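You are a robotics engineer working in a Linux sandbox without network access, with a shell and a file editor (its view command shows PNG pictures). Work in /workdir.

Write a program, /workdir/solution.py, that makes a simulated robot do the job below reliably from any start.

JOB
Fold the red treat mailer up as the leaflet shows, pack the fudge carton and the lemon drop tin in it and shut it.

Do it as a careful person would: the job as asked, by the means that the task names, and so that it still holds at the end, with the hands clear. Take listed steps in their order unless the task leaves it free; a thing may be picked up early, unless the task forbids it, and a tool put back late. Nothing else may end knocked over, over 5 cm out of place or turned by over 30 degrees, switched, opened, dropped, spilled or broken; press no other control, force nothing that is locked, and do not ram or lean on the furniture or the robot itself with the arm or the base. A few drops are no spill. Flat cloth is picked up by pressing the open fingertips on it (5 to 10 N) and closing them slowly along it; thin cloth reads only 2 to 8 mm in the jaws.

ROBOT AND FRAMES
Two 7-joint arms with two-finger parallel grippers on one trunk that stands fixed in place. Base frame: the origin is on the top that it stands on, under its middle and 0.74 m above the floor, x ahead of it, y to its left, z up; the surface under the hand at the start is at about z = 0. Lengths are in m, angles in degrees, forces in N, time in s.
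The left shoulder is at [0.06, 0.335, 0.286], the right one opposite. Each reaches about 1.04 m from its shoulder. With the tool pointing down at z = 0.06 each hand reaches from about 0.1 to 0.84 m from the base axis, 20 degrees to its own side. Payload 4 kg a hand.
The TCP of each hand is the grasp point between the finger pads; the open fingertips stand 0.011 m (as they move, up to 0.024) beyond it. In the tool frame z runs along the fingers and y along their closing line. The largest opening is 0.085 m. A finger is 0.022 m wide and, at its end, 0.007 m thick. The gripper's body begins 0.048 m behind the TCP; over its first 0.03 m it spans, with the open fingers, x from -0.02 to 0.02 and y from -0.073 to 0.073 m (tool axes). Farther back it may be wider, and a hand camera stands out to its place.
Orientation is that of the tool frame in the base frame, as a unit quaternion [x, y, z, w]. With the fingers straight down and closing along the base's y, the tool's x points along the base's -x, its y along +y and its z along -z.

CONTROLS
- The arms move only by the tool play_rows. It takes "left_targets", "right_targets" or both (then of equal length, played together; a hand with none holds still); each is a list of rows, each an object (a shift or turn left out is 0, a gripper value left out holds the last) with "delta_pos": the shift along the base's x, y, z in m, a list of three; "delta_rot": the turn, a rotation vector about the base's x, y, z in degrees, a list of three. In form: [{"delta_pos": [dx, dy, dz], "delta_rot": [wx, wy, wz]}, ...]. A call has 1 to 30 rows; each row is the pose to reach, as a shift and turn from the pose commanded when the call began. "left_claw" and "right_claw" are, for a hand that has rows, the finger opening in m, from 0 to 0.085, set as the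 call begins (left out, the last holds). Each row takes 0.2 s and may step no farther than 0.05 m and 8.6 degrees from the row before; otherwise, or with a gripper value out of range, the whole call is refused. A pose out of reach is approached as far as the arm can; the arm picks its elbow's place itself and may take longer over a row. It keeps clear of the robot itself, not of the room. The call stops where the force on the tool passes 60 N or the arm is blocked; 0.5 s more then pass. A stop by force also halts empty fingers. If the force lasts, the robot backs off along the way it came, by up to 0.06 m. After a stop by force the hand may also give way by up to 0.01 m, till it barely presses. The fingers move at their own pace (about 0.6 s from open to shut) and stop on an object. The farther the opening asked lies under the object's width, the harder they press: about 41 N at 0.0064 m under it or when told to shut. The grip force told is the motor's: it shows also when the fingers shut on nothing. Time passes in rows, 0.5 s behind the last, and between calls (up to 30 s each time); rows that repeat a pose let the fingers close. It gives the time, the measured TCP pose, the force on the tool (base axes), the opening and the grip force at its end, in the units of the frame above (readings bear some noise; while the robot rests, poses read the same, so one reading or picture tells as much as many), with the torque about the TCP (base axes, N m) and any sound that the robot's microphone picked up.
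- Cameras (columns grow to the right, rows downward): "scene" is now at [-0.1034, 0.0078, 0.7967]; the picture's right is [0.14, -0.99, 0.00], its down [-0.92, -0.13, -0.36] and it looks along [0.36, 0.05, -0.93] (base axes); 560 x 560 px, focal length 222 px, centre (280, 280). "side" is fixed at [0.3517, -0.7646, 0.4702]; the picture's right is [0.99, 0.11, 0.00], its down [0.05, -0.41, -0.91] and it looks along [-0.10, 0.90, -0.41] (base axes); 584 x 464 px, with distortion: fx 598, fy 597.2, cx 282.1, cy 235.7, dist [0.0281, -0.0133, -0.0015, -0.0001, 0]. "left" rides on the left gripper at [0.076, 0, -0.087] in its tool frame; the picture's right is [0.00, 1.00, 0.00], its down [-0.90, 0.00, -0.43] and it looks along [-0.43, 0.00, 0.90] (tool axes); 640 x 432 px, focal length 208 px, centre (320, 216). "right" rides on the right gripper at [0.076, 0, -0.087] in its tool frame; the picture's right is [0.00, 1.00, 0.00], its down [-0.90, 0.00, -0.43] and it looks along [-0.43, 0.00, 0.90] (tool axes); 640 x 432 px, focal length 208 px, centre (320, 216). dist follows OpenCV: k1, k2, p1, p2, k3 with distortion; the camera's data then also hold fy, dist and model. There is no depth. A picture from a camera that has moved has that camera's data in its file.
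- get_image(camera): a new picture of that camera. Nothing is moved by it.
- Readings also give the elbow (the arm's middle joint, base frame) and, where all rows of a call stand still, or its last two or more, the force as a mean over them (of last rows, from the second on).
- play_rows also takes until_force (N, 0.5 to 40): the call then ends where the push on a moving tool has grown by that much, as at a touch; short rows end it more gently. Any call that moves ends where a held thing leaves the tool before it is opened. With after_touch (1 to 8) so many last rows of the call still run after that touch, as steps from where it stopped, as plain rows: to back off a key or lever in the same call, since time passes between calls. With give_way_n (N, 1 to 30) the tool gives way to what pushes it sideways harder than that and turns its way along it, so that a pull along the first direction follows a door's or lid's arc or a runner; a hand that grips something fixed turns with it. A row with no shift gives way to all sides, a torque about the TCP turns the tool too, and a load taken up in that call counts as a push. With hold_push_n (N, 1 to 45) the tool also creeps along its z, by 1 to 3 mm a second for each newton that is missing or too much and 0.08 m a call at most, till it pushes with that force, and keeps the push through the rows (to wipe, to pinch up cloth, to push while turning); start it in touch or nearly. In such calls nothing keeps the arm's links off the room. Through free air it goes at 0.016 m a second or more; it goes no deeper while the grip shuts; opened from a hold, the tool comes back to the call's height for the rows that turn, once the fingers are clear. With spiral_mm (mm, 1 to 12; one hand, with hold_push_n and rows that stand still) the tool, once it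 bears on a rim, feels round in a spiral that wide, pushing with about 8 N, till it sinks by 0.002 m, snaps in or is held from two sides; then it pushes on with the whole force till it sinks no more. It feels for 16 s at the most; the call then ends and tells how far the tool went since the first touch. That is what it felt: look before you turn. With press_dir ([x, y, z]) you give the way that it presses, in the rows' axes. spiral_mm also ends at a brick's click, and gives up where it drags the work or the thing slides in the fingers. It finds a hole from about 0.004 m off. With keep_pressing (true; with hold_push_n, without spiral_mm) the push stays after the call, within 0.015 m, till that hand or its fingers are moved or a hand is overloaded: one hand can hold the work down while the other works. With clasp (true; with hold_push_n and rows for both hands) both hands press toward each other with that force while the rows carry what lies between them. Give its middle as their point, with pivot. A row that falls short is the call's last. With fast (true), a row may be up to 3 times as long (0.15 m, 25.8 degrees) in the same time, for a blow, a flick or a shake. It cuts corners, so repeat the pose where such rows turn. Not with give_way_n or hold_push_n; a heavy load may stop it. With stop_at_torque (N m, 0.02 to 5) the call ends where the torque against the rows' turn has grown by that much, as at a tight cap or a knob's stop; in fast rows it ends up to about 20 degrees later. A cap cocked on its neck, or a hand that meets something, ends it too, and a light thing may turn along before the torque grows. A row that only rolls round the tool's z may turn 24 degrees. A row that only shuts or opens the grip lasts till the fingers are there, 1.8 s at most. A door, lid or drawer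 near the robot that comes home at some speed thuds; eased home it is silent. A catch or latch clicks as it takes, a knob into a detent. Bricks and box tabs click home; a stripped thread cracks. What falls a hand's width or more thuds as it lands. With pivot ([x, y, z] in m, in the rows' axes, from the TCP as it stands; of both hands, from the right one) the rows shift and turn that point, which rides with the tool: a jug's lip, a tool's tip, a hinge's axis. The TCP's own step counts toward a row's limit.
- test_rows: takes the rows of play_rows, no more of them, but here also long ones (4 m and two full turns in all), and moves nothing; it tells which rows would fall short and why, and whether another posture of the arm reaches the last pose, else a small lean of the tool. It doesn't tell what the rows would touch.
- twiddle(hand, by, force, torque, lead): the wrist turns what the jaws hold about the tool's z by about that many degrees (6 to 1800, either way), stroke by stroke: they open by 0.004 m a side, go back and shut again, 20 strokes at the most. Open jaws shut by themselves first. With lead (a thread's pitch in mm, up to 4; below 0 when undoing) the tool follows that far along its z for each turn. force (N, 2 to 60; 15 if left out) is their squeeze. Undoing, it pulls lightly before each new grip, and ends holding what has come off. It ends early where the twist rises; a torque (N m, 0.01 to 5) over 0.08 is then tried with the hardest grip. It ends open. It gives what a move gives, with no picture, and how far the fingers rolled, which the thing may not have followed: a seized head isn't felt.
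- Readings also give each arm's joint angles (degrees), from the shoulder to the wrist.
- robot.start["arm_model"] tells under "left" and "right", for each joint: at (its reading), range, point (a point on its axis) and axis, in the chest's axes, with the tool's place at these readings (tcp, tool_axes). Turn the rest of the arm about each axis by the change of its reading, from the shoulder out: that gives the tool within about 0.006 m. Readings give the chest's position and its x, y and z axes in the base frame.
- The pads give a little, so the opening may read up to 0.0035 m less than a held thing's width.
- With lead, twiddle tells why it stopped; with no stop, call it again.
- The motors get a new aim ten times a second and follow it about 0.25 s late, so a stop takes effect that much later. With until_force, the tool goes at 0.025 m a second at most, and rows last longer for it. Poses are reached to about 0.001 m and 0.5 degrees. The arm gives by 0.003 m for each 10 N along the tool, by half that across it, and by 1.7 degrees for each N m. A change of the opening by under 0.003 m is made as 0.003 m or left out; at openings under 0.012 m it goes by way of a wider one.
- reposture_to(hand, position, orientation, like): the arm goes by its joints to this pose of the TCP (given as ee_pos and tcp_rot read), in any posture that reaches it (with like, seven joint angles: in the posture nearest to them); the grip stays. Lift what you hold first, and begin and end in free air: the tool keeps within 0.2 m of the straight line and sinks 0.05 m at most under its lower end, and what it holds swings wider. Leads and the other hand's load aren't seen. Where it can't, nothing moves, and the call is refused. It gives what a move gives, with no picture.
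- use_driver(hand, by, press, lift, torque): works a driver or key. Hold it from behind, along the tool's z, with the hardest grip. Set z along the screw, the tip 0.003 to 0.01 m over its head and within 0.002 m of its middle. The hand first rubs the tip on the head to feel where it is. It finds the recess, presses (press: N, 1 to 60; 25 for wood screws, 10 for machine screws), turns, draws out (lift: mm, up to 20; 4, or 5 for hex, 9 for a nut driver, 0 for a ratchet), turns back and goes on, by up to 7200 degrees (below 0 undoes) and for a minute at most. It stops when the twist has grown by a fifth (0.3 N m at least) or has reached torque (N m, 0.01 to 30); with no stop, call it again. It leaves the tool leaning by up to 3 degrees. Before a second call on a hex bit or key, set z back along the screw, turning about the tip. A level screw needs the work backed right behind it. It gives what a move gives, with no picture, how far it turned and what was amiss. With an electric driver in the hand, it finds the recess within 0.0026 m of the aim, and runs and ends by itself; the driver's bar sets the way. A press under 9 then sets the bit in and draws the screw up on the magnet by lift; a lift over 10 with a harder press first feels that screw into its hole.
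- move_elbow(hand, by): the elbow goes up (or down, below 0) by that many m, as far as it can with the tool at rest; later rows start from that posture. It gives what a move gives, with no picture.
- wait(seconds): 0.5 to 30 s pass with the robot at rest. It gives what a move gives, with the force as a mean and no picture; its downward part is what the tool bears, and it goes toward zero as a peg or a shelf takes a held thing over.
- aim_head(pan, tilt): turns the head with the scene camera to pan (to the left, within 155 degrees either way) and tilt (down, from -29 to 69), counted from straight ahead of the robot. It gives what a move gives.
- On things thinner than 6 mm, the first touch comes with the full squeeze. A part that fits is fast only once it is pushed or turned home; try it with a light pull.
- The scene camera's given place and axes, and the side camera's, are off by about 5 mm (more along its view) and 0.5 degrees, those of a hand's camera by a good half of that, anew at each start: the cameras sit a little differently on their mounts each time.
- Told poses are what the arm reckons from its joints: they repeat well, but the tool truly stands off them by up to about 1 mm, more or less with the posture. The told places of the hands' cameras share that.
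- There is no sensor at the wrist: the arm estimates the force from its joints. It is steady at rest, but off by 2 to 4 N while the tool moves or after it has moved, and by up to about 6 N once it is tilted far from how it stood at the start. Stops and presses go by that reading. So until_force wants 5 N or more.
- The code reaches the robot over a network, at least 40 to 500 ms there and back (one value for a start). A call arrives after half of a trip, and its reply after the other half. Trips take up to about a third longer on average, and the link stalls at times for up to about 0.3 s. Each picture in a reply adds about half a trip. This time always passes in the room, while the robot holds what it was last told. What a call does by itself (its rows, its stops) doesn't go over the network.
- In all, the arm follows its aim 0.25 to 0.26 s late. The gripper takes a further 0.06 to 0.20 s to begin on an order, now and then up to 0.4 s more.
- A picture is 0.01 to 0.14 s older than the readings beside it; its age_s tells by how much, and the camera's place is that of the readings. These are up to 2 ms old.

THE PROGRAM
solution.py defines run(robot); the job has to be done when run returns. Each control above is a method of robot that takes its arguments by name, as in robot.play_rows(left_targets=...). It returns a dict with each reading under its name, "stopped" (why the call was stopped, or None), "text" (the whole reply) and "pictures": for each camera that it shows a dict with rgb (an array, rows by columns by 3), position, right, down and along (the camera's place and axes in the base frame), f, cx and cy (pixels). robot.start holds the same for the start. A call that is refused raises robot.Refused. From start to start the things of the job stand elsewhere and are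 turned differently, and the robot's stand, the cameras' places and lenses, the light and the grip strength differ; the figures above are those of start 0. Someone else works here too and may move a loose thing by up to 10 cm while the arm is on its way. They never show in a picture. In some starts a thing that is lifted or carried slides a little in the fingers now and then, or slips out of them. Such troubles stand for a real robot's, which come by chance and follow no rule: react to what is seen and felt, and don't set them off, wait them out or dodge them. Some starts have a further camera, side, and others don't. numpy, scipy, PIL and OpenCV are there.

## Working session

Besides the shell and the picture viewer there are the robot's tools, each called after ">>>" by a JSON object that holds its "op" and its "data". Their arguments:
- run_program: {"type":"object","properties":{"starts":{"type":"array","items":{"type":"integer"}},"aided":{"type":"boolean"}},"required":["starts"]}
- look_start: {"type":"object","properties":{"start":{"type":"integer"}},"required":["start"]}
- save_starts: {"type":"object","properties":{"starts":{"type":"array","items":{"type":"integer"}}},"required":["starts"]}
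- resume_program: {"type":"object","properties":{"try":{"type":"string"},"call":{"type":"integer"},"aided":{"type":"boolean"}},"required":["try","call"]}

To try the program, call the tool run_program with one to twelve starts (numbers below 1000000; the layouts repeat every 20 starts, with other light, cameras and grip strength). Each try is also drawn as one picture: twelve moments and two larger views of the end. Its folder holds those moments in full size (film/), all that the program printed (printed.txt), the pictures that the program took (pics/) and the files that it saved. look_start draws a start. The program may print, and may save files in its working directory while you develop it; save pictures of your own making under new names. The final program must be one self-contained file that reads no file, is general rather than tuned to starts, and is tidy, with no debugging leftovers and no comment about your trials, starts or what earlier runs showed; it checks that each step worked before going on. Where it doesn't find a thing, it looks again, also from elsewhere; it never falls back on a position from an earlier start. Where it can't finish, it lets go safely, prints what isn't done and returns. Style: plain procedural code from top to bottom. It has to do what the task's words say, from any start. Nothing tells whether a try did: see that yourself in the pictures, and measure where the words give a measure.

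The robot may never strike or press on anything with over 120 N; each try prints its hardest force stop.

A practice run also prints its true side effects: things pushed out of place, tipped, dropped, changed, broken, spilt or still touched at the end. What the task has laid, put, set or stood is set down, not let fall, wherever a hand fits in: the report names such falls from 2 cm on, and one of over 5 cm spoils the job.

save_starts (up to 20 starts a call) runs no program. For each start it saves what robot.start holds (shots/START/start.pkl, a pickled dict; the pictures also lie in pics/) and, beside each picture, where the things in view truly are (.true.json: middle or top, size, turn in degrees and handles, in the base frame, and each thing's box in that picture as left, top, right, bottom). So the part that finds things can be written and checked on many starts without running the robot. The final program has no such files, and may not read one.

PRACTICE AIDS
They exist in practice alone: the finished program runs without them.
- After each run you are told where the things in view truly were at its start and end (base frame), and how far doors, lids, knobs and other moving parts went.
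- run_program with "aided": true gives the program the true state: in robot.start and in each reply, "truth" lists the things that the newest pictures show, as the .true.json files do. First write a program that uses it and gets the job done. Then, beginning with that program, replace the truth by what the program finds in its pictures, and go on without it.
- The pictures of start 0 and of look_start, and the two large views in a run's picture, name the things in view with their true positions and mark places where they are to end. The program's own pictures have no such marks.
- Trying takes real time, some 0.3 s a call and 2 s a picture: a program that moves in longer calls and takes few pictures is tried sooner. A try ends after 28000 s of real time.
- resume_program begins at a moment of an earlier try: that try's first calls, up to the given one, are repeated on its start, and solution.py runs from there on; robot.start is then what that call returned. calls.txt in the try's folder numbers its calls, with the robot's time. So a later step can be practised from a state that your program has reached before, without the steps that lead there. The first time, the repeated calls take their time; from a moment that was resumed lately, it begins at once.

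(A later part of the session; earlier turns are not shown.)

>>> {"op": "run_program", "data": {"starts": [1,2,4,14,16,18,7,10], "aided": true}}

```text
start 1: the program ran to its end; ended at 315 s after 172 calls; force stops 0; side effects: none; picture: runs/067_start1/film.png
truly, at the start (base frame, m): red treat mailer middle [0.201, -0.024, 0.002], turned -136.0 degrees; fudge carton middle [0.197, -0.305, 0.009], turned -114.0 degrees; red treat mailer inside top [0.204, -0.027, 0.003], turned -136.0 degrees; lemon drop tin middle [0.383, -0.338, 0.009], turned -173.0 degrees; red treat mailer left lid wing middle [0.387, -0.068, 0.002], turned to 0.0 degrees (shut 90.0, open 0.0); red treat mailer left back ear middle [0.337, -0.003, 0.002], turned to 0.0 degrees (shut 90.0, open 0.0); red treat mailer lid middle [0.312, -0.139, 0.002], turned to -0.0 degrees (shut 90.0, open 0.0); mailer leaflet middle [0.623, -0.082, 0.133], turned -84.0 degrees; red treat mailer back wall middle [0.257, -0.082, 0.002], turned to -0.0 degrees (shut 90.0, open 0.0); red treat mailer tuck flap middle [0.364, -0.193, 0.002], turned to -0.0 degrees (shut 90.0, open 0.0); red treat mailer left outer wall middle [0.29, 0.061, 0.002], turned to -0.0 degrees (shut 90.0, open 0.0); red treat mailer left wall top middle [0.313, 0.083, 0.002], turned to -0.0 degrees (shut 90.0, open 0.0); red treat mailer left inner wall middle [0.335, 0.105, 0.002], turned to -0.0 degrees (shut 90.0, open 0.0); red treat mailer right lid wing middle [0.238, -0.211, 0.002], turned to 0.0 degrees (shut 90.0, open 0.0); red treat mailer left front ear middle [0.227, 0.111, 0.002], turned to -0.0 degrees (shut 90.0, open 0.0); red treat mailer right back ear middle [0.176, -0.159, 0.002],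 turned to 0.0 degrees (shut 90.0, open 0.0)
truly, at the end (base frame, m): red treat mailer middle [0.415, 0.031, 0.002], turned 90.0 degrees; fudge carton middle [0.464, -0.36, 0.009], turned 180.0 degrees; red treat mailer inside top [0.411, 0.031, 0.003], turned 90.0 degrees; lemon drop tin middle [0.383, -0.338, 0.009], turned -173.0 degrees; red treat mailer tuck flap middle [0.314, 0.031, 0.175], turned to 30.2 degrees (shut 90.0, open 0.0); red treat mailer left lid wing middle [0.326, -0.072, 0.103], turned to 0.1 degrees (shut 90.0, open 0.0); red treat mailer right lid wing middle [0.326, 0.134, 0.103], turned to 0.2 degrees (shut 90.0, open 0.0); red treat mailer lid middle [0.326, 0.031, 0.103], turned to 0.5 degrees (shut 90.0, open 0.0); red treat mailer right front ear middle [0.472, 0.143, 0.029], turned to -12.8 degrees (shut 90.0, open 0.0); red treat mailer front wall middle [0.468, 0.031, 0.03], turned to 87.4 degrees (shut 90.0, open 0.0); red treat mailer left back ear middle [0.375, -0.061, 0.035], turned to 84.8 degrees (shut 90.0, open 0.0); red treat mailer left front ear middle [0.445, -0.058, 0.03], turned to 90.8 degrees (shut 90.0, open 0.0); red treat mailer left inner wall middle [0.415, -0.155, 0.002], turned to 0.0 degrees (shut 90.0, open 0.0); red treat mailer left wall top middle [0.415, -0.123, 0.002], turned to 0.1 degrees (shut 90.0, open 0.0); red treat mailer right back ear middle [0.353, 0.144, 0.027], turned to -0.5 degrees (shut 90.0, open 0.0); red treat mailer right outer wall middle [0.415, 0.154, 0.002], turned to 0.2 degrees (shut 90.0, open 0.0)
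truly, parts that move: red treat mailer left lid wing turns from 90 (shut) to 0 (open) degrees: 0 at the start, 0 to 0.2 on the way, 0.1 at the end; red treat mailer left back ear turns from 90 (shut) to 0 (open) degrees: 0 at the start, -10 to 149.6 on the way, 84.8 at the end; red treat mailer lid turns from 90 (shut) to 0 (open) degrees: -0 at the start, -0 to 7.3 on the way, 0.5 at the end; red treat mailer back wall turns from 90 (shut) to 0 (open) degrees: -0 at the start, -0 to 140.9 on the way, 69.6 at the end; red treat mailer tuck flap turns from 90 (shut) to 0 (open) degrees: -0 at the start, -1 to 107.3 on the way, 30.2 at the end; red treat mailer left outer wall turns from 90 (shut) to 0 (open) degrees: -0 at the start, -0 to 0.2 on the way, 0.1 at the end; red treat mailer left wall top turns from 90 (shut) to 0 (open) degrees: -0 at the start, -0 to 0.1 on the way, 0.1 at the end; red treat mailer left inner wall turns from 90 (shut) to 0 (open) degrees: -0 at the start, -0 to -0 on the way, 0 at the end
Stopped because an ear does not stay folded in. Not done: folding the mailer up, packing the carton and the tin, shutting the lid.

start 2: the program ran to its end; ended at 42 s after 26 calls; force stops 0; side effects: none; picture: runs/067_start2/film.png
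truly, at the start (base frame, m): red treat mailer middle [0.272, -0.136, 0.002], turned 63.0 degrees; fudge carton middle [0.098, 0.208, 0.009], turned 16.0 degrees; red treat mailer inside top [0.269, -0.134, 0.003], turned 63.0 degrees; lemon drop tin middle [0.201, 0.141, 0.009], turned -149.0 degrees; red treat mailer right inner wall middle [0.358, 0.029, 0.002], turned to -0.0 degrees (shut 90.0, open 0.0); red treat mailer front wall middle [0.343, -0.173, 0.002], turned to 0.0 degrees (shut 90.0, open 0.0); red treat mailer right front ear middle [0.394, -0.073, 0.002], turned to -0.0 degrees (shut 90.0, open 0.0); red treat mailer right wall top middle [0.344, 0.001, 0.002], turned to -0.0 degrees (shut 90.0, open 0.0); red treat mailer right outer wall middle [0.329, -0.027, 0.002], turned to -0.0 degrees (shut 90.0, open 0.0); red treat mailer left front ear middle [0.291, -0.272, 0.002], turned to -0.0 degrees (shut 90.0, open 0.0); red treat mailer right back ear middle [0.254, 0.0, 0.002], turned to 0.0 degrees (shut 90.0, open 0.0); red treat mailer left outer wall middle [0.216, -0.245, 0.002], turned to -0.0 degrees (shut 90.0, open 0.0); red treat mailer right lid wing middle [0.178, 0.029, 0.002], turned to 0.0 degrees (shut 90.0, open 0.0); red treat mailer left wall top middle [0.201, -0.274, 0.002], turned to -0.0 degrees (shut 90.0, open 0.0); red treat mailer back wall middle [0.201, -0.099, 0.002], turned to -0.0 degrees (shut 90.0, open 0.0); red treat mailer left inner wall middle [0.186, -0.301, 0.002], turned to -0.0 degrees (shut 90.0, open 0.0)
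truly, at the end (base frame, m): red treat mailer middle [0.272, -0.136, 0.002], turned 63.0 degrees; fudge carton middle [0.116, 0.212, 0.009], turned 23.0 degrees; red treat mailer inside top [0.269, -0.134, 0.003], turned 63.0 degrees; lemon drop tin middle [0.201, 0.141, 0.009], turned -149.0 degrees; red treat mailer right lid wing middle [0.178, 0.029, 0.002], turned to 0.0 degrees (shut 90.0, open 0.0); red treat mailer front wall middle [0.343, -0.173, 0.002], turned to 0.0 degrees (shut 90.0, open 0.0); red treat mailer tuck flap middle [0.064, -0.028, 0.002], turned to -0.0 degrees (shut 90.0, open 0.0); red treat mailer right front ear middle [0.394, -0.073, 0.002], turned to -0.0 degrees (shut 90.0, open 0.0); red treat mailer right outer wall middle [0.329, -0.027, 0.002], turned to -0.0 degrees (shut 90.0, open 0.0); red treat mailer left front ear middle [0.291, -0.272, 0.002], turned to -0.0 degrees (shut 90.0, open 0.0); red treat mailer back wall middle [0.201, -0.099, 0.002], turned to -0.0 degrees (shut 90.0, open 0.0); red treat mailer left outer wall middle [0.216, -0.245, 0.002], turned to -0.0 degrees (shut 90.0, open 0.0); red treat mailer right wall top middle [0.344, 0.001, 0.002], turned to -0.0 degrees (shut 90.0, open 0.0); red treat mailer lid middle [0.131, -0.063, 0.002], turned to -0.0 degrees (shut 90.0, open 0.0); red treat mailer right back ear middle [0.254, 0.0, 0.002], turned to 0.0 degrees (shut 90.0, open 0.0); red treat mailer left wall top middle [0.201, -0.274, 0.002], turned to -0.0 degrees (shut 90.0, open 0.0)
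truly, parts that move: red treat mailer right inner wall turns from 90 (shut) to 0 (open) degrees: -0 at the start, -0 to -0 on the way, -0 at the end; red treat mailer front wall turns from 90 (shut) to 0 (open) degrees: 0 at the start, 0 to 0 on the way, 0 at the end; red treat mailer right front ear turns from 90 (shut) to 0 (open) degrees: -0 at the start, -0 to -0 on the way, -0 at the end; red treat mailer right wall top turns from 90 (shut) to 0 (open) degrees: -0 at the start, -0 to -0 on the way, -0 at the end; red treat mailer right outer wall turns from 90 (shut) to 0 (open) degrees: -0 at the start, -0 to -0 on the way, -0 at the end; red treat mailer left front ear turns from 90 (shut) to 0 (open) degrees: -0 at the start, -0 to -0 on the way, -0 at the end; red treat mailer right back ear turns from 90 (shut) to 0 (open) degrees: 0 at the start, 0 to 0 on the way, 0 at the end; red treat mailer left outer wall turns from 90 (shut) to 0 (open) degrees: -0 at the start, -0 to -0 on the way, -0 at the end
Stopped because row 1 steps farther than a row can; nothing moved. Not done: folding the mailer up, packing the carton and the tin, shutting the lid.

start 4: the program ran to its end; ended at 293 s after 178 calls; force stops 0; side effects: none; picture: runs/067_start4/film.png
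truly, at the start (base frame, m): red treat mailer middle [0.285, -0.172, 0.002], turned 70.0 degrees; fudge carton middle [0.381, 0.161, 0.009], turned 78.0 degrees; red treat mailer inside top [0.281, -0.171, 0.003], turned 70.0 degrees; lemon drop tin middle [0.249, 0.097, 0.009], turned -16.0 degrees; red treat mailer left front ear middle [0.321, -0.305, 0.002], turned to -0.0 degrees (shut 90.0, open 0.0); red treat mailer front wall middle [0.36, -0.2, 0.002], turned to 0.0 degrees (shut 90.0, open 0.0); red treat mailer right inner wall middle [0.349, 0.003, 0.002], turned to -0.0 degrees (shut 90.0, open 0.0); red treat mailer right wall top middle [0.339, -0.027, 0.002], turned to -0.0 degrees (shut 90.0, open 0.0); red treat mailer right front ear middle [0.398, -0.094, 0.002], turned to -0.0 degrees (shut 90.0, open 0.0); red treat mailer right outer wall middle [0.327, -0.057, 0.002], turned to -0.0 degrees (shut 90.0, open 0.0); red treat mailer left outer wall middle [0.243, -0.287, 0.002], turned to -0.0 degrees (shut 90.0, open 0.0); red treat mailer left wall top middle [0.232, -0.317, 0.002], turned to -0.0 degrees (shut 90.0, open 0.0); red treat mailer left inner wall middle [0.221, -0.347, 0.002], turned to -0.0 degrees (shut 90.0, open 0.0); red treat mailer right back ear middle [0.25, -0.039, 0.002], turned to 0.0 degrees (shut 90.0, open 0.0); red treat mailer left back ear middle [0.172, -0.25, 0.002], turned to 0.0 degrees (shut 90.0, open 0.0); red treat mailer back wall middle [0.209, -0.144, 0.002], turned to -0.0 degrees (shut 90.0, open 0.0)
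truly, at the end (base frame, m): red treat mailer middle [0.415, 0.031, 0.002], turned 90.0 degrees; fudge carton middle [0.44, 0.32, 0.009], turned 180.0 degrees; red treat mailer inside top [0.411, 0.031, 0.003], turned 90.0 degrees; lemon drop tin middle [0.334, 0.32, 0.009], turned 33.0 degrees; red treat mailer tuck flap middle [0.316, 0.031, 0.175], turned to 30.1 degrees (shut 90.0, open 0.0); red treat mailer left lid wing middle [0.328, -0.072, 0.104], turned to 0.5 degrees (shut 90.0, open 0.0); red treat mailer right lid wing middle [0.327, 0.134, 0.104], turned to 0.3 degrees (shut 90.0, open 0.0); red treat mailer lid middle [0.327, 0.031, 0.103], turned to 0.5 degrees (shut 90.0, open 0.0); red treat mailer right front ear middle [0.472, 0.143, 0.029], turned to -12.8 degrees (shut 90.0, open 0.0); red treat mailer front wall middle [0.468, 0.031, 0.03], turned to 87.4 degrees (shut 90.0, open 0.0); red treat mailer left back ear middle [0.375, -0.061, 0.035], turned to 84.4 degrees (shut 90.0, open 0.0); red treat mailer left front ear middle [0.445, -0.058, 0.03], turned to 92.1 degrees (shut 90.0, open 0.0); red treat mailer left inner wall middle [0.415, -0.155, 0.002], turned to 0.0 degrees (shut 90.0, open 0.0); red treat mailer left wall top middle [0.415, -0.124, 0.002], turned to 0.1 degrees (shut 90.0, open 0.0); red treat mailer right back ear middle [0.354, 0.143, 0.027], turned to -0.5 degrees (shut 90.0, open 0.0); red treat mailer right outer wall middle [0.415, 0.153, 0.002], turned to 0.2 degrees (shut 90.0, open 0.0)
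truly, parts that move: red treat mailer left front ear turns from 90 (shut) to 0 (open) degrees: -0 at the start, -27.7 to 163.2 on the way, 92.1 at the end; red treat mailer front wall turns from 90 (shut) to 0 (open) degrees: 0 at the start, 0 to 146.3 on the way, 87.4 at the end; red treat mailer right inner wall turns from 90 (shut) to 0 (open) degrees: -0 at the start, -0 to 0.8 on the way, 0.7 at the end; red treat mailer right wall top turns from 90 (shut) to 0 (open) degrees: -0 at the start, -0.8 to 0.1 on the way, -0.7 at the end; red treat mailer right front ear turns from 90 (shut) to 0 (open) degrees: -0 at the start, -27.7 to -0 on the way, -12.8 at the end; red treat mailer right outer wall turns from 90 (shut) to 0 (open) degrees: -0 at the start, -0.4 to 0.3 on the way, 0.2 at the end; red treat mailer left outer wall turns from 90 (shut) to 0 (open) degrees: -0 at the start, -0 to -0 on the way, 0 at the end; red treat mailer left wall top turns from 90 (shut) to 0 (open) degrees: -0 at the start, -0 to 0.1 on the way, 0.1 at the end
Stopped because an ear does not stay folded in. Not done: folding the mailer up, packing the carton and the tin, shutting the lid.

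start 14: the program ran to its end; ended at 312 s after 163 calls; force stops 0; side effects: none; picture: runs/067_start14/film.png
truly, at the start (base frame, m): red treat mailer middle [0.362, -0.13, 0.002], turned 122.0 degrees; fudge carton middle [0.378, -0.386, 0.009], turned -95.0 degrees; red treat mailer inside top [0.359, -0.132, 0.003], turned 122.0 degrees; lemon drop tin middle [0.223, -0.417, 0.009], turned 44.0 degrees; mailer leaflet middle [0.639, -0.118, 0.133], turned -92.0 degrees; red treat mailer front wall middle [0.43, -0.087, 0.002], turned to 0.0 degrees (shut 90.0, open 0.0); red treat mailer left front ear middle [0.489, -0.183, 0.002], turned to -0.0 degrees (shut 90.0, open 0.0); red treat mailer right front ear middle [0.369, 0.007, 0.002], turned to -0.0 degrees (shut 90.0, open 0.0); red treat mailer left outer wall middle [0.428, -0.234, 0.002], turned to -0.0 degrees (shut 90.0, open 0.0); red treat mailer right outer wall middle [0.297, -0.027, 0.002], turned to -0.0 degrees (shut 90.0, open 0.0); red treat mailer left wall top middle [0.445, -0.261, 0.002], turned to -0.0 degrees (shut 90.0, open 0.0); red treat mailer back wall middle [0.294, -0.173, 0.002], turned to -0.0 degrees (shut 90.0, open 0.0); red treat mailer right wall top middle [0.279, 0.001, 0.002], turned to -0.0 degrees (shut 90.0, open 0.0); red treat mailer left inner wall middle [0.462, -0.287, 0.002], turned to -0.0 degrees (shut 90.0, open 0.0); red treat mailer left back ear middle [0.355, -0.267, 0.002], turned to 0.0 degrees (shut 90.0, open 0.0); red treat mailer right back ear middle [0.235, -0.077, 0.002], turned to 0.0 degrees (shut 90.0, open 0.0)
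truly, at the end (base frame, m): red treat mailer middle [0.415, 0.03, 0.002], turned 90.0 degrees; fudge carton middle [0.378, -0.386, 0.009], turned -95.0 degrees; red treat mailer inside top [0.411, 0.03, 0.003], turned 90.0 degrees; lemon drop tin middle [0.491, -0.36, 0.009], turned 67.0 degrees; red treat mailer tuck flap middle [0.314, 0.029, 0.174], turned to 30.8 degrees (shut 90.0, open 0.0); red treat mailer left lid wing middle [0.327, -0.074, 0.103], turned to 0.2 degrees (shut 90.0, open 0.0); red treat mailer right lid wing middle [0.326, 0.132, 0.103], turned to 0.3 degrees (shut 90.0, open 0.0); red treat mailer lid middle [0.326, 0.029, 0.103], turned to 0.6 degrees (shut 90.0, open 0.0); red treat mailer right front ear middle [0.472, 0.142, 0.029], turned to -12.9 degrees (shut 90.0, open 0.0); red treat mailer front wall middle [0.468, 0.03, 0.03], turned to 87.8 degrees (shut 90.0, open 0.0); red treat mailer left back ear middle [0.375, -0.062, 0.035], turned to 84.8 degrees (shut 90.0, open 0.0); red treat mailer left front ear middle [0.446, -0.06, 0.03], turned to 91.1 degrees (shut 90.0, open 0.0); red treat mailer left inner wall middle [0.416, -0.157, 0.002], turned to 0.0 degrees (shut 90.0, open 0.0); red treat mailer right back ear middle [0.353, 0.142, 0.027], turned to -0.6 degrees (shut 90.0, open 0.0); red treat mailer left wall top middle [0.416, -0.125, 0.002], turned to 0.0 degrees (shut 90.0, open 0.0); red treat mailer right outer wall middle [0.415, 0.152, 0.002], turned to 0.3 degrees (shut 90.0, open 0.0)
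truly, parts that move: red treat mailer front wall turns from 90 (shut) to 0 (open) degrees: 0 at the start, 0 to 147 on the way, 87.8 at the end; red treat mailer left front ear turns from 90 (shut) to 0 (open) degrees: -0 at the start, -27.9 to 161 on the way, 91.1 at the end; red treat mailer right front ear turns from 90 (shut) to 0 (open) degrees: -0 at the start, -27.9 to 0.2 on the way, -12.9 at the end; red treat mailer left outer wall turns from 90 (shut) to 0 (open) degrees: -0 at the start, -0 to 0.1 on the way, 0 at the end; red treat mailer right outer wall turns from 90 (shut) to 0 (open) degrees: -0 at the start, -0.1 to 0.3 on the way, 0.3 at the end; red treat mailer left wall top turns from 90 (shut) to 0 (open) degrees: -0 at the start, -0 to 0.1 on the way, 0 at the end; red treat mailer back wall turns from 90 (shut) to 0 (open) degrees: -0 at the start, -0 to 139.6 on the way, 69.3 at the end; red treat mailer right wall top turns from 90 (shut) to 0 (open) degrees: -0 at the start, -0.6 to 0.1 on the way, -0.5 at the end
Stopped because an ear does not stay folded in. Not done: folding the mailer up, packing the carton and the tin, shutting the lid.

start 16: the program ran to its end; ended at 281 s after 170 calls; force stops 0; side effects: none; picture: runs/067_start16/film.png
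truly, at the start (base frame, m): red treat mailer middle [0.238, -0.101, 0.002], turned -118.0 degrees; fudge carton middle [0.434, -0.335, 0.009], turned 150.0 degrees; red treat mailer inside top [0.241, -0.103, 0.003], turned -118.0 degrees; lemon drop tin middle [0.207, -0.329, 0.009], turned 12.0 degrees; mailer leaflet middle [0.627, -0.093, 0.133], turned -93.0 degrees; red treat mailer left lid wing middle [0.427, -0.086, 0.002], turned to 0.0 degrees (shut 90.0, open 0.0); red treat mailer tuck flap middle [0.444, -0.212, 0.002], turned to -0.0 degrees (shut 90.0, open 0.0); red treat mailer left back ear middle [0.36, -0.04, 0.002], turned to 0.0 degrees (shut 90.0, open 0.0); red treat mailer lid middle [0.378, -0.177, 0.002], turned to -0.0 degrees (shut 90.0, open 0.0); red treat mailer right lid wing middle [0.329, -0.268, 0.002], turned to 0.0 degrees (shut 90.0, open 0.0); red treat mailer back wall middle [0.308, -0.139, 0.002], turned to -0.0 degrees (shut 90.0, open 0.0); red treat mailer left wall top middle [0.311, 0.035, 0.002], turned to -0.0 degrees (shut 90.0, open 0.0); red treat mailer left inner wall middle [0.326, 0.063, 0.002], turned to -0.0 degrees (shut 90.0, open 0.0); red treat mailer left outer wall middle [0.296, 0.007, 0.002], turned to -0.0 degrees (shut 90.0, open 0.0); red treat mailer right back ear middle [0.254, -0.237, 0.002], turned to 0.0 degrees (shut 90.0, open 0.0); red treat mailer right inner wall middle [0.149, -0.265, 0.002], turned to -0.0 degrees (shut 90.0, open 0.0)
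truly, at the end (base frame, m): red treat mailer middle [0.415, 0.031, 0.002], turned 90.0 degrees; fudge carton middle [0.434, -0.335, 0.009], turned 150.0 degrees; red treat mailer inside top [0.411, 0.031, 0.003], turned 90.0 degrees; lemon drop tin middle [0.335, -0.361, 0.009], turned 4.0 degrees; red treat mailer tuck flap middle [0.311, 0.031, 0.174], turned to 30.4 degrees (shut 90.0, open 0.0); red treat mailer left lid wing middle [0.324, -0.072, 0.102], turned to 0.2 degrees (shut 90.0, open 0.0); red treat mailer right lid wing middle [0.324, 0.134, 0.102], turned to 0.3 degrees (shut 90.0, open 0.0); red treat mailer lid middle [0.324, 0.031, 0.102], turned to 0.6 degrees (shut 90.0, open 0.0); red treat mailer right front ear middle [0.472, 0.143, 0.029], turned to -10.5 degrees (shut 90.0, open 0.0); red treat mailer front wall middle [0.468, 0.031, 0.03], turned to 86.6 degrees (shut 90.0, open 0.0); red treat mailer left back ear middle [0.374, -0.062, 0.035], turned to 83.4 degrees (shut 90.0, open 0.0); red treat mailer left front ear middle [0.446, -0.059, 0.03], turned to 90.3 degrees (shut 90.0, open 0.0); red treat mailer left inner wall middle [0.415, -0.156, 0.002], turned to 0.0 degrees (shut 90.0, open 0.0); red treat mailer right back ear middle [0.353, 0.143, 0.027], turned to -0.5 degrees (shut 90.0, open 0.0); red treat mailer left wall top middle [0.415, -0.124, 0.002], turned to 0.1 degrees (shut 90.0, open 0.0); red treat mailer right outer wall middle [0.415, 0.153, 0.002], turned to 0.2 degrees (shut 90.0, open 0.0)
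truly, parts that move: red treat mailer left lid wing turns from 90 (shut) to 0 (open) degrees: 0 at the start, 0 to 0.2 on the way, 0.2 at the end; red treat mailer tuck flap turns from 90 (shut) to 0 (open) degrees: -0 at the start, -0.7 to 106.5 on the way, 30.4 at the end; red treat mailer left back ear turns from 90 (shut) to 0 (open) degrees: 0 at the start, -8 to 143.8 on the way, 83.4 at the end; red treat mailer lid turns from 90 (shut) to 0 (open) degrees: -0 at the start, -0.1 to 7.8 on the way, 0.6 at the end; red treat mailer right lid wing turns from 90 (shut) to 0 (open) degrees: 0 at the start, 0 to 0.3 on the way, 0.3 at the end; red treat mailer back wall turns from 90 (shut) to 0 (open) degrees: -0 at the start, -0 to 140 on the way, 68.5 at the end; red treat mailer left wall top turns from 90 (shut) to 0 (open) degrees: -0 at the start, -0 to 0.1 on the way, 0.1 at the end; red treat mailer left inner wall turns from 90 (shut) to 0 (open) degrees: -0 at the start, -0 to -0 on the way, 0 at the end
Stopped because an ear does not stay folded in. Not done: folding the mailer up, packing the carton and the tin, shutting the lid.

start 18: the program ran to its end; ended at 198 s after 137 calls; force stops 0; side effects: none; picture: runs/067_start18/film.png
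truly, at the start (base frame, m): red treat mailer middle [0.546, 0.045, 0.002], turned 155.0 degrees; fudge carton middle [0.248, -0.135, 0.009], turned -148.0 degrees; red treat mailer inside top [0.545, 0.042, 0.003], turned 155.0 degrees; lemon drop tin middle [0.225, 0.217, 0.009], turned 30.0 degrees; red treat mailer right front ear middle [0.477, 0.164, 0.002], turned to -0.0 degrees (shut 90.0, open 0.0); mailer leaflet middle [0.48, -0.33, 0.133], turned 180.0 degrees; red treat mailer tuck flap middle [0.448, -0.168, 0.002], turned to -0.0 degrees (shut 90.0, open 0.0); red treat mailer lid middle [0.48, -0.099, 0.002], turned to -0.0 degrees (shut 90.0, open 0.0); red treat mailer right wall top middle [0.406, 0.11, 0.002], turned to -0.0 degrees (shut 90.0, open 0.0); red treat mailer right inner wall middle [0.377, 0.124, 0.002], turned to -0.0 degrees (shut 90.0, open 0.0); red treat mailer right outer wall middle [0.435, 0.097, 0.002], turned to -0.0 degrees (shut 90.0, open 0.0); red treat mailer right lid wing middle [0.386, -0.056, 0.002], turned to 0.0 degrees (shut 90.0, open 0.0); red treat mailer front wall middle [0.58, 0.118, 0.002], turned to 0.0 degrees (shut 90.0, open 0.0); red treat mailer left lid wing middle [0.573, -0.143, 0.002], turned to 0.0 degrees (shut 90.0, open 0.0); red treat mailer back wall middle [0.513, -0.028, 0.002], turned to -0.0 degrees (shut 90.0, open 0.0); red treat mailer right back ear middle [0.411, 0.021, 0.002], turned to 0.0 degrees (shut 90.0, open 0.0)
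truly, at the end (base frame, m): red treat mailer middle [0.314, -0.045, 0.002], turned -2.0 degrees; fudge carton middle [0.44, 0.362, 0.009], turned -1.0 degrees; red treat mailer inside top [0.314, -0.041, 0.003], turned -2.0 degrees; lemon drop tin middle [0.336, 0.362, 0.009], turned 72.0 degrees; red treat mailer tuck flap middle [0.322, 0.178, 0.023], turned to 57.0 degrees (shut 90.0, open 0.0); red treat mailer lid middle [0.319, 0.115, 0.002], turned to -0.0 degrees (shut 90.0, open 0.0); red treat mailer back wall middle [0.317, 0.036, 0.002], turned to -0.0 degrees (shut 90.0, open 0.0); red treat mailer right lid wing middle [0.422, 0.111, 0.002], turned to 0.3 degrees (shut 90.0, open 0.0); red treat mailer right back ear middle [0.429, 0.03, 0.002], turned to 0.4 degrees (shut 90.0, open 0.0); red treat mailer left lid wing middle [0.216, 0.119, 0.002], turned to 0.2 degrees (shut 90.0, open 0.0); red treat mailer left back ear middle [0.204, 0.038, 0.002], turned to 0.1 degrees (shut 90.0, open 0.0); red treat mailer front wall middle [0.312, -0.098, 0.03], turned to 87.4 degrees (shut 90.0, open 0.0); red treat mailer right outer wall middle [0.436, -0.049, 0.002], turned to 0.0 degrees (shut 90.0, open 0.0); red treat mailer right front ear middle [0.424, -0.106, 0.029], turned to -13.0 degrees (shut 90.0, open 0.0); red treat mailer right wall top middle [0.469, -0.05, 0.002], turned to 0.0 degrees (shut 90.0, open 0.0); red treat mailer left outer wall middle [0.191, -0.04, 0.002], turned to -0.0 degrees (shut 90.0, open 0.0)
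truly, parts that move: red treat mailer right front ear turns from 90 (shut) to 0 (open) degrees: -0 at the start, -27.9 to -0 on the way, -13 at the end; red treat mailer tuck flap turns from 90 (shut) to 0 (open) degrees: -0 at the start, -0 to 104.7 on the way, 57 at the end; red treat mailer lid turns from 90 (shut) to 0 (open) degrees: -0 at the start, -0 to -0 on the way, -0 at the end; red treat mailer right wall top turns from 90 (shut) to 0 (open) degrees: -0 at the start, -0 to 0.1 on the way, 0 at the end; red treat mailer right inner wall turns from 90 (shut) to 0 (open) degrees: -0 at the start, -0 to -0 on the way, 0 at the end; red treat mailer right outer wall turns from 90 (shut) to 0 (open) degrees: -0 at the start, -0 to 0.1 on the way, 0 at the end; red treat mailer right lid wing turns from 90 (shut) to 0 (open) degrees: 0 at the start, 0 to 0.3 on the way, 0.3 at the end; red treat mailer front wall turns from 90 (shut) to 0 (open) degrees: 0 at the start, 0 to 146.9 on the way, 87.4 at the end
Stopped because the tuck flap does not come up. Not done: folding the mailer up, packing the carton and the tin, shutting the lid.

start 7: the program ran to its end; ended at 287 s after 175 calls; force stops 0; side effects: none; picture: runs/067_start7/film.png
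truly, at the start (base frame, m): red treat mailer middle [0.375, 0.115, 0.002], turned 40.0 degrees; fudge carton middle [0.456, -0.075, 0.009], turned 88.0 degrees; red treat mailer inside top [0.372, 0.118, 0.003], turned 40.0 degrees; lemon drop tin middle [0.208, -0.129, 0.009], turned -114.0 degrees; red treat mailer right back ear middle [0.41, 0.248, 0.002], turned to 0.0 degrees (shut 90.0, open 0.0); red treat mailer right outer wall middle [0.468, 0.194, 0.002], turned to -0.0 degrees (shut 90.0, open 0.0); red treat mailer right wall top middle [0.493, 0.215, 0.002], turned to -0.0 degrees (shut 90.0, open 0.0); red treat mailer back wall middle [0.323, 0.177, 0.002], turned to -0.0 degrees (shut 90.0, open 0.0); red treat mailer right inner wall middle [0.517, 0.236, 0.002], turned to -0.0 degrees (shut 90.0, open 0.0); red treat mailer right lid wing middle [0.35, 0.304, 0.002], turned to 0.0 degrees (shut 90.0, open 0.0); red treat mailer right front ear middle [0.512, 0.128, 0.002], turned to -0.0 degrees (shut 90.0, open 0.0); mailer leaflet middle [0.669, 0.186, 0.133], turned -95.0 degrees; red treat mailer lid middle [0.272, 0.237, 0.002], turned to -0.0 degrees (shut 90.0, open 0.0); red treat mailer front wall middle [0.427, 0.054, 0.002], turned to 0.0 degrees (shut 90.0, open 0.0); red treat mailer left front ear middle [0.34, -0.018, 0.002], turned to -0.0 degrees (shut 90.0, open 0.0); red treat mailer left back ear middle [0.238, 0.103, 0.002], turned to 0.0 degrees (shut 90.0, open 0.0)
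truly, at the end (base frame, m): red treat mailer middle [0.413, 0.032, 0.002], turned 90.0 degrees; fudge carton middle [0.44, -0.32, 0.009], turned 0.0 degrees; red treat mailer inside top [0.409, 0.032, 0.003], turned 90.0 degrees; lemon drop tin middle [0.336, -0.321, 0.009], turned -165.0 degrees; red treat mailer tuck flap middle [0.314, 0.032, 0.175], turned to 31.3 degrees (shut 90.0, open 0.0); red treat mailer left lid wing middle [0.325, -0.071, 0.103], turned to 0.1 degrees (shut 90.0, open 0.0); red treat mailer right lid wing middle [0.325, 0.135, 0.103], turned to 0.3 degrees (shut 90.0, open 0.0); red treat mailer lid middle [0.325, 0.032, 0.103], turned to 0.6 degrees (shut 90.0, open 0.0); red treat mailer right front ear middle [0.471, 0.144, 0.029], turned to -12.3 degrees (shut 90.0, open 0.0); red treat mailer front wall middle [0.466, 0.032, 0.03], turned to 87.2 degrees (shut 90.0, open 0.0); red treat mailer left back ear middle [0.373, -0.06, 0.035], turned to 84.1 degrees (shut 90.0, open 0.0); red treat mailer left front ear middle [0.443, -0.058, 0.03], turned to 90.6 degrees (shut 90.0, open 0.0); red treat mailer left inner wall middle [0.413, -0.154, 0.002], turned to 0.0 degrees (shut 90.0, open 0.0); red treat mailer right back ear middle [0.352, 0.145, 0.027], turned to -0.4 degrees (shut 90.0, open 0.0); red treat mailer left wall top middle [0.413, -0.123, 0.002], turned to 0.1 degrees (shut 90.0, open 0.0); red treat mailer right outer wall middle [0.413, 0.155, 0.002], turned to 0.2 degrees (shut 90.0, open 0.0)
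truly, parts that move: red treat mailer right back ear turns from 90 (shut) to 0 (open) degrees: 0 at the start, -11 to 0.3 on the way, -0.4 at the end; red treat mailer right outer wall turns from 90 (shut) to 0 (open) degrees: -0 at the start, -0.2 to 0.2 on the way, 0.2 at the end; red treat mailer right wall top turns from 90 (shut) to 0 (open) degrees: -0 at the start, -0.9 to 0.1 on the way, -0.8 at the end; red treat mailer back wall turns from 90 (shut) to 0 (open) degrees: -0 at the start, -0 to 141.4 on the way, 69.9 at the end; red treat mailer right inner wall turns from 90 (shut) to 0 (open) degrees: -0 at the start, -0 to 0.9 on the way, 0.8 at the end; red treat mailer right lid wing turns from 90 (shut) to 0 (open) degrees: 0 at the start, 0 to 0.3 on the way, 0.3 at the end; red treat mailer right front ear turns from 90 (shut) to 0 (open) degrees: -0 at the start, -27.3 to 0.1 on the way, -12.3 at the end; red treat mailer lid turns from 90 (shut) to 0 (open) degrees: -0 at the start, -0 to 7.2 on the way, 0.6 at the end
Stopped because an ear does not stay folded in. Not done: folding the mailer up, packing the carton and the tin, shutting the lid.

start 10: the program ran to its end; ended at 328 s after 186 calls; force stops 0; side effects: none; picture: runs/067_start10/film.png
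truly, at the start (base frame, m): red treat mailer middle [0.386, 0.141, 0.002], turned 106.0 degrees; fudge carton middle [0.384, -0.13, 0.009], turned -89.0 degrees; red treat mailer inside top [0.382, 0.14, 0.003], turned 106.0 degrees; lemon drop tin middle [0.132, -0.115, 0.009], turned -180.0 degrees; red treat mailer left inner wall middle [0.438, -0.038, 0.002], turned to -0.0 degrees (shut 90.0, open 0.0); red treat mailer left wall top middle [0.429, -0.008, 0.002], turned to -0.0 degrees (shut 90.0, open 0.0); red treat mailer left outer wall middle [0.42, 0.023, 0.002], turned to -0.0 degrees (shut 90.0, open 0.0); red treat mailer left back ear middle [0.341, 0.011, 0.002], turned to 0.0 degrees (shut 90.0, open 0.0); mailer leaflet middle [0.638, 0.146, 0.133], turned -84.0 degrees; red treat mailer right front ear middle [0.431, 0.27, 0.002], turned to -0.0 degrees (shut 90.0, open 0.0); red treat mailer left front ear middle [0.493, 0.054, 0.002], turned to -0.0 degrees (shut 90.0, open 0.0); red treat mailer right outer wall middle [0.353, 0.258, 0.002], turned to -0.0 degrees (shut 90.0, open 0.0); red treat mailer right wall top middle [0.344, 0.29, 0.002], turned to -0.0 degrees (shut 90.0, open 0.0); red treat mailer front wall middle [0.463, 0.163, 0.002], turned to 0.0 degrees (shut 90.0, open 0.0); red treat mailer right inner wall middle [0.335, 0.32, 0.002], turned to -0.0 degrees (shut 90.0, open 0.0); red treat mailer left lid wing middle [0.261, -0.002, 0.002], turned to 0.0 degrees (shut 90.0, open 0.0)
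truly, at the end (base frame, m): red treat mailer middle [0.415, 0.03, 0.002], turned 90.0 degrees; fudge carton middle [0.438, -0.32, 0.009], turned 180.0 degrees; red treat mailer inside top [0.411, 0.03, 0.003], turned 90.0 degrees; lemon drop tin middle [0.334, -0.32, 0.009], turned 112.0 degrees; red treat mailer tuck flap middle [0.318, 0.03, 0.176], turned to 31.5 degrees (shut 90.0, open 0.0); red treat mailer left lid wing middle [0.328, -0.073, 0.104], turned to -0.0 degrees (shut 90.0, open 0.0); red treat mailer right lid wing middle [0.328, 0.133, 0.104], turned to 0.2 degrees (shut 90.0, open 0.0); red treat mailer lid middle [0.328, 0.03, 0.104], turned to 0.6 degrees (shut 90.0, open 0.0); red treat mailer right front ear middle [0.472, 0.142, 0.029], turned to -13.0 degrees (shut 90.0, open 0.0); red treat mailer front wall middle [0.467, 0.03, 0.03], turned to 87.6 degrees (shut 90.0, open 0.0); mailer leaflet middle [0.638, 0.146, 0.133], turned -84.0 degrees; red treat mailer left back ear middle [0.375, -0.061, 0.035], turned to 87.1 degrees (shut 90.0, open 0.0); red treat mailer left front ear middle [0.445, -0.06, 0.03], turned to 90.4 degrees (shut 90.0, open 0.0); red treat mailer left inner wall middle [0.415, -0.156, 0.002], turned to 0.0 degrees (shut 90.0, open 0.0); red treat mailer left wall top middle [0.415, -0.125, 0.002], turned to 0.0 degrees (shut 90.0, open 0.0); red treat mailer right back ear middle [0.354, 0.142, 0.027], turned to -0.6 degrees (shut 90.0, open 0.0)
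truly, parts that move: red treat mailer left inner wall turns from 90 (shut) to 0 (open) degrees: -0 at the start, -0 to -0 on the way, 0 at the end; red treat mailer left wall top turns from 90 (shut) to 0 (open) degrees: -0 at the start, -0 to 0.1 on the way, 0 at the end; red treat mailer left outer wall turns from 90 (shut) to 0 (open) degrees: -0 at the start, -0 to 0.1 on the way, 0.1 at the end; red treat mailer left back ear turns from 90 (shut) to 0 (open) degrees: 0 at the start, -7.1 to 148.8 on the way, 87.1 at the end; red treat mailer right front ear turns from 90 (shut) to 0 (open) degrees: -0 at the start, -27.9 to -0 on the way, -13 at the end; red treat mailer left front ear turns from 90 (shut) to 0 (open) degrees: -0 at the start, -27.9 to 160.1 on the way, 90.4 at the end; red treat mailer right outer wall turns from 90 (shut) to 0 (open) degrees: -0 at the start, -0 to 0.4 on the way, 0.1 at the end; red treat mailer right wall top turns from 90 (shut) to 0 (open) degrees: -0 at the start, -0.7 to 0.1 on the way, -0.5 at the end
Stopped because an ear does not stay folded in. Not done: folding the mailer up, packing the carton and the tin, shutting the lid.
```

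```bash
cd /workdir && ls && ls runs | tail -12 && cat nn.py && wc -l dev/p*.py solution.py
```

```text
__pycache__
all.png
all.sh
body.txt
dev
dev_backup_2030
dev_backup_2045
dev_backup_2150
dev_backup_2235
ear_var.py
lf.py
mk.sh
nn.py
pics
rs.py
runs
shots
solution.py
start0
summ.py
t.py
t10.py
t11.py
t12.py
t13.py
t2.py
t3.py
t4.py
t5.py
t6.py
t7.py
t8.py
t9.py
v.png
v1.png
063_start4
064_start1
065_start1
066_start1
067_start1
067_start10
067_start14
067_start16
067_start18
067_start2
067_start4
067_start7
#!/usr/bin/env python3
# nn.py run [regex of lines] [regex of folds to keep] [tail n]
import sys,re,glob
for d in sorted(glob.glob('runs/'+sys.argv[1]+('*' if '_' not in sys.argv[1] else ''))):
    pat=sys.argv[2] if len(sys.argv)>2 else '.'; keep=sys.argv[3] if len(sys.argv)>3 else 'fw|bw|lid|tf'
    L=[l.rstrip() for l in open(d+'/notes.txt') if re.search(pat,l)]
    if len(sys.argv)>4: L=L[-int(sys.argv[4]):]
    print('==',d[5:])
    for l in L:
        l=re.sub(r' (\w+)=-?\d+',lambda m:m.group(0) if re.fullmatch(keep,m.group(1)) else '',l)
        l=re.sub(r'\s+',' ',l).replace('[ ','[').replace(' ]',']').replace(' tilt 0','').replace('-0. ','0 ').replace('. ',' ').replace('.]',']').replace('stopped in row','row')
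        print(l[:230].strip())
   191 dev/p0_core.py
    34 dev/p1_arm.py
   174 dev/p2_see.py
   199 dev/p3_items.py
   111 dev/p4_place.py
   417 dev/p5_fold.py
   190 dev/p6_shut.py
    46 dev/p7_run.py
  1468 solution.py
  2830 total
```

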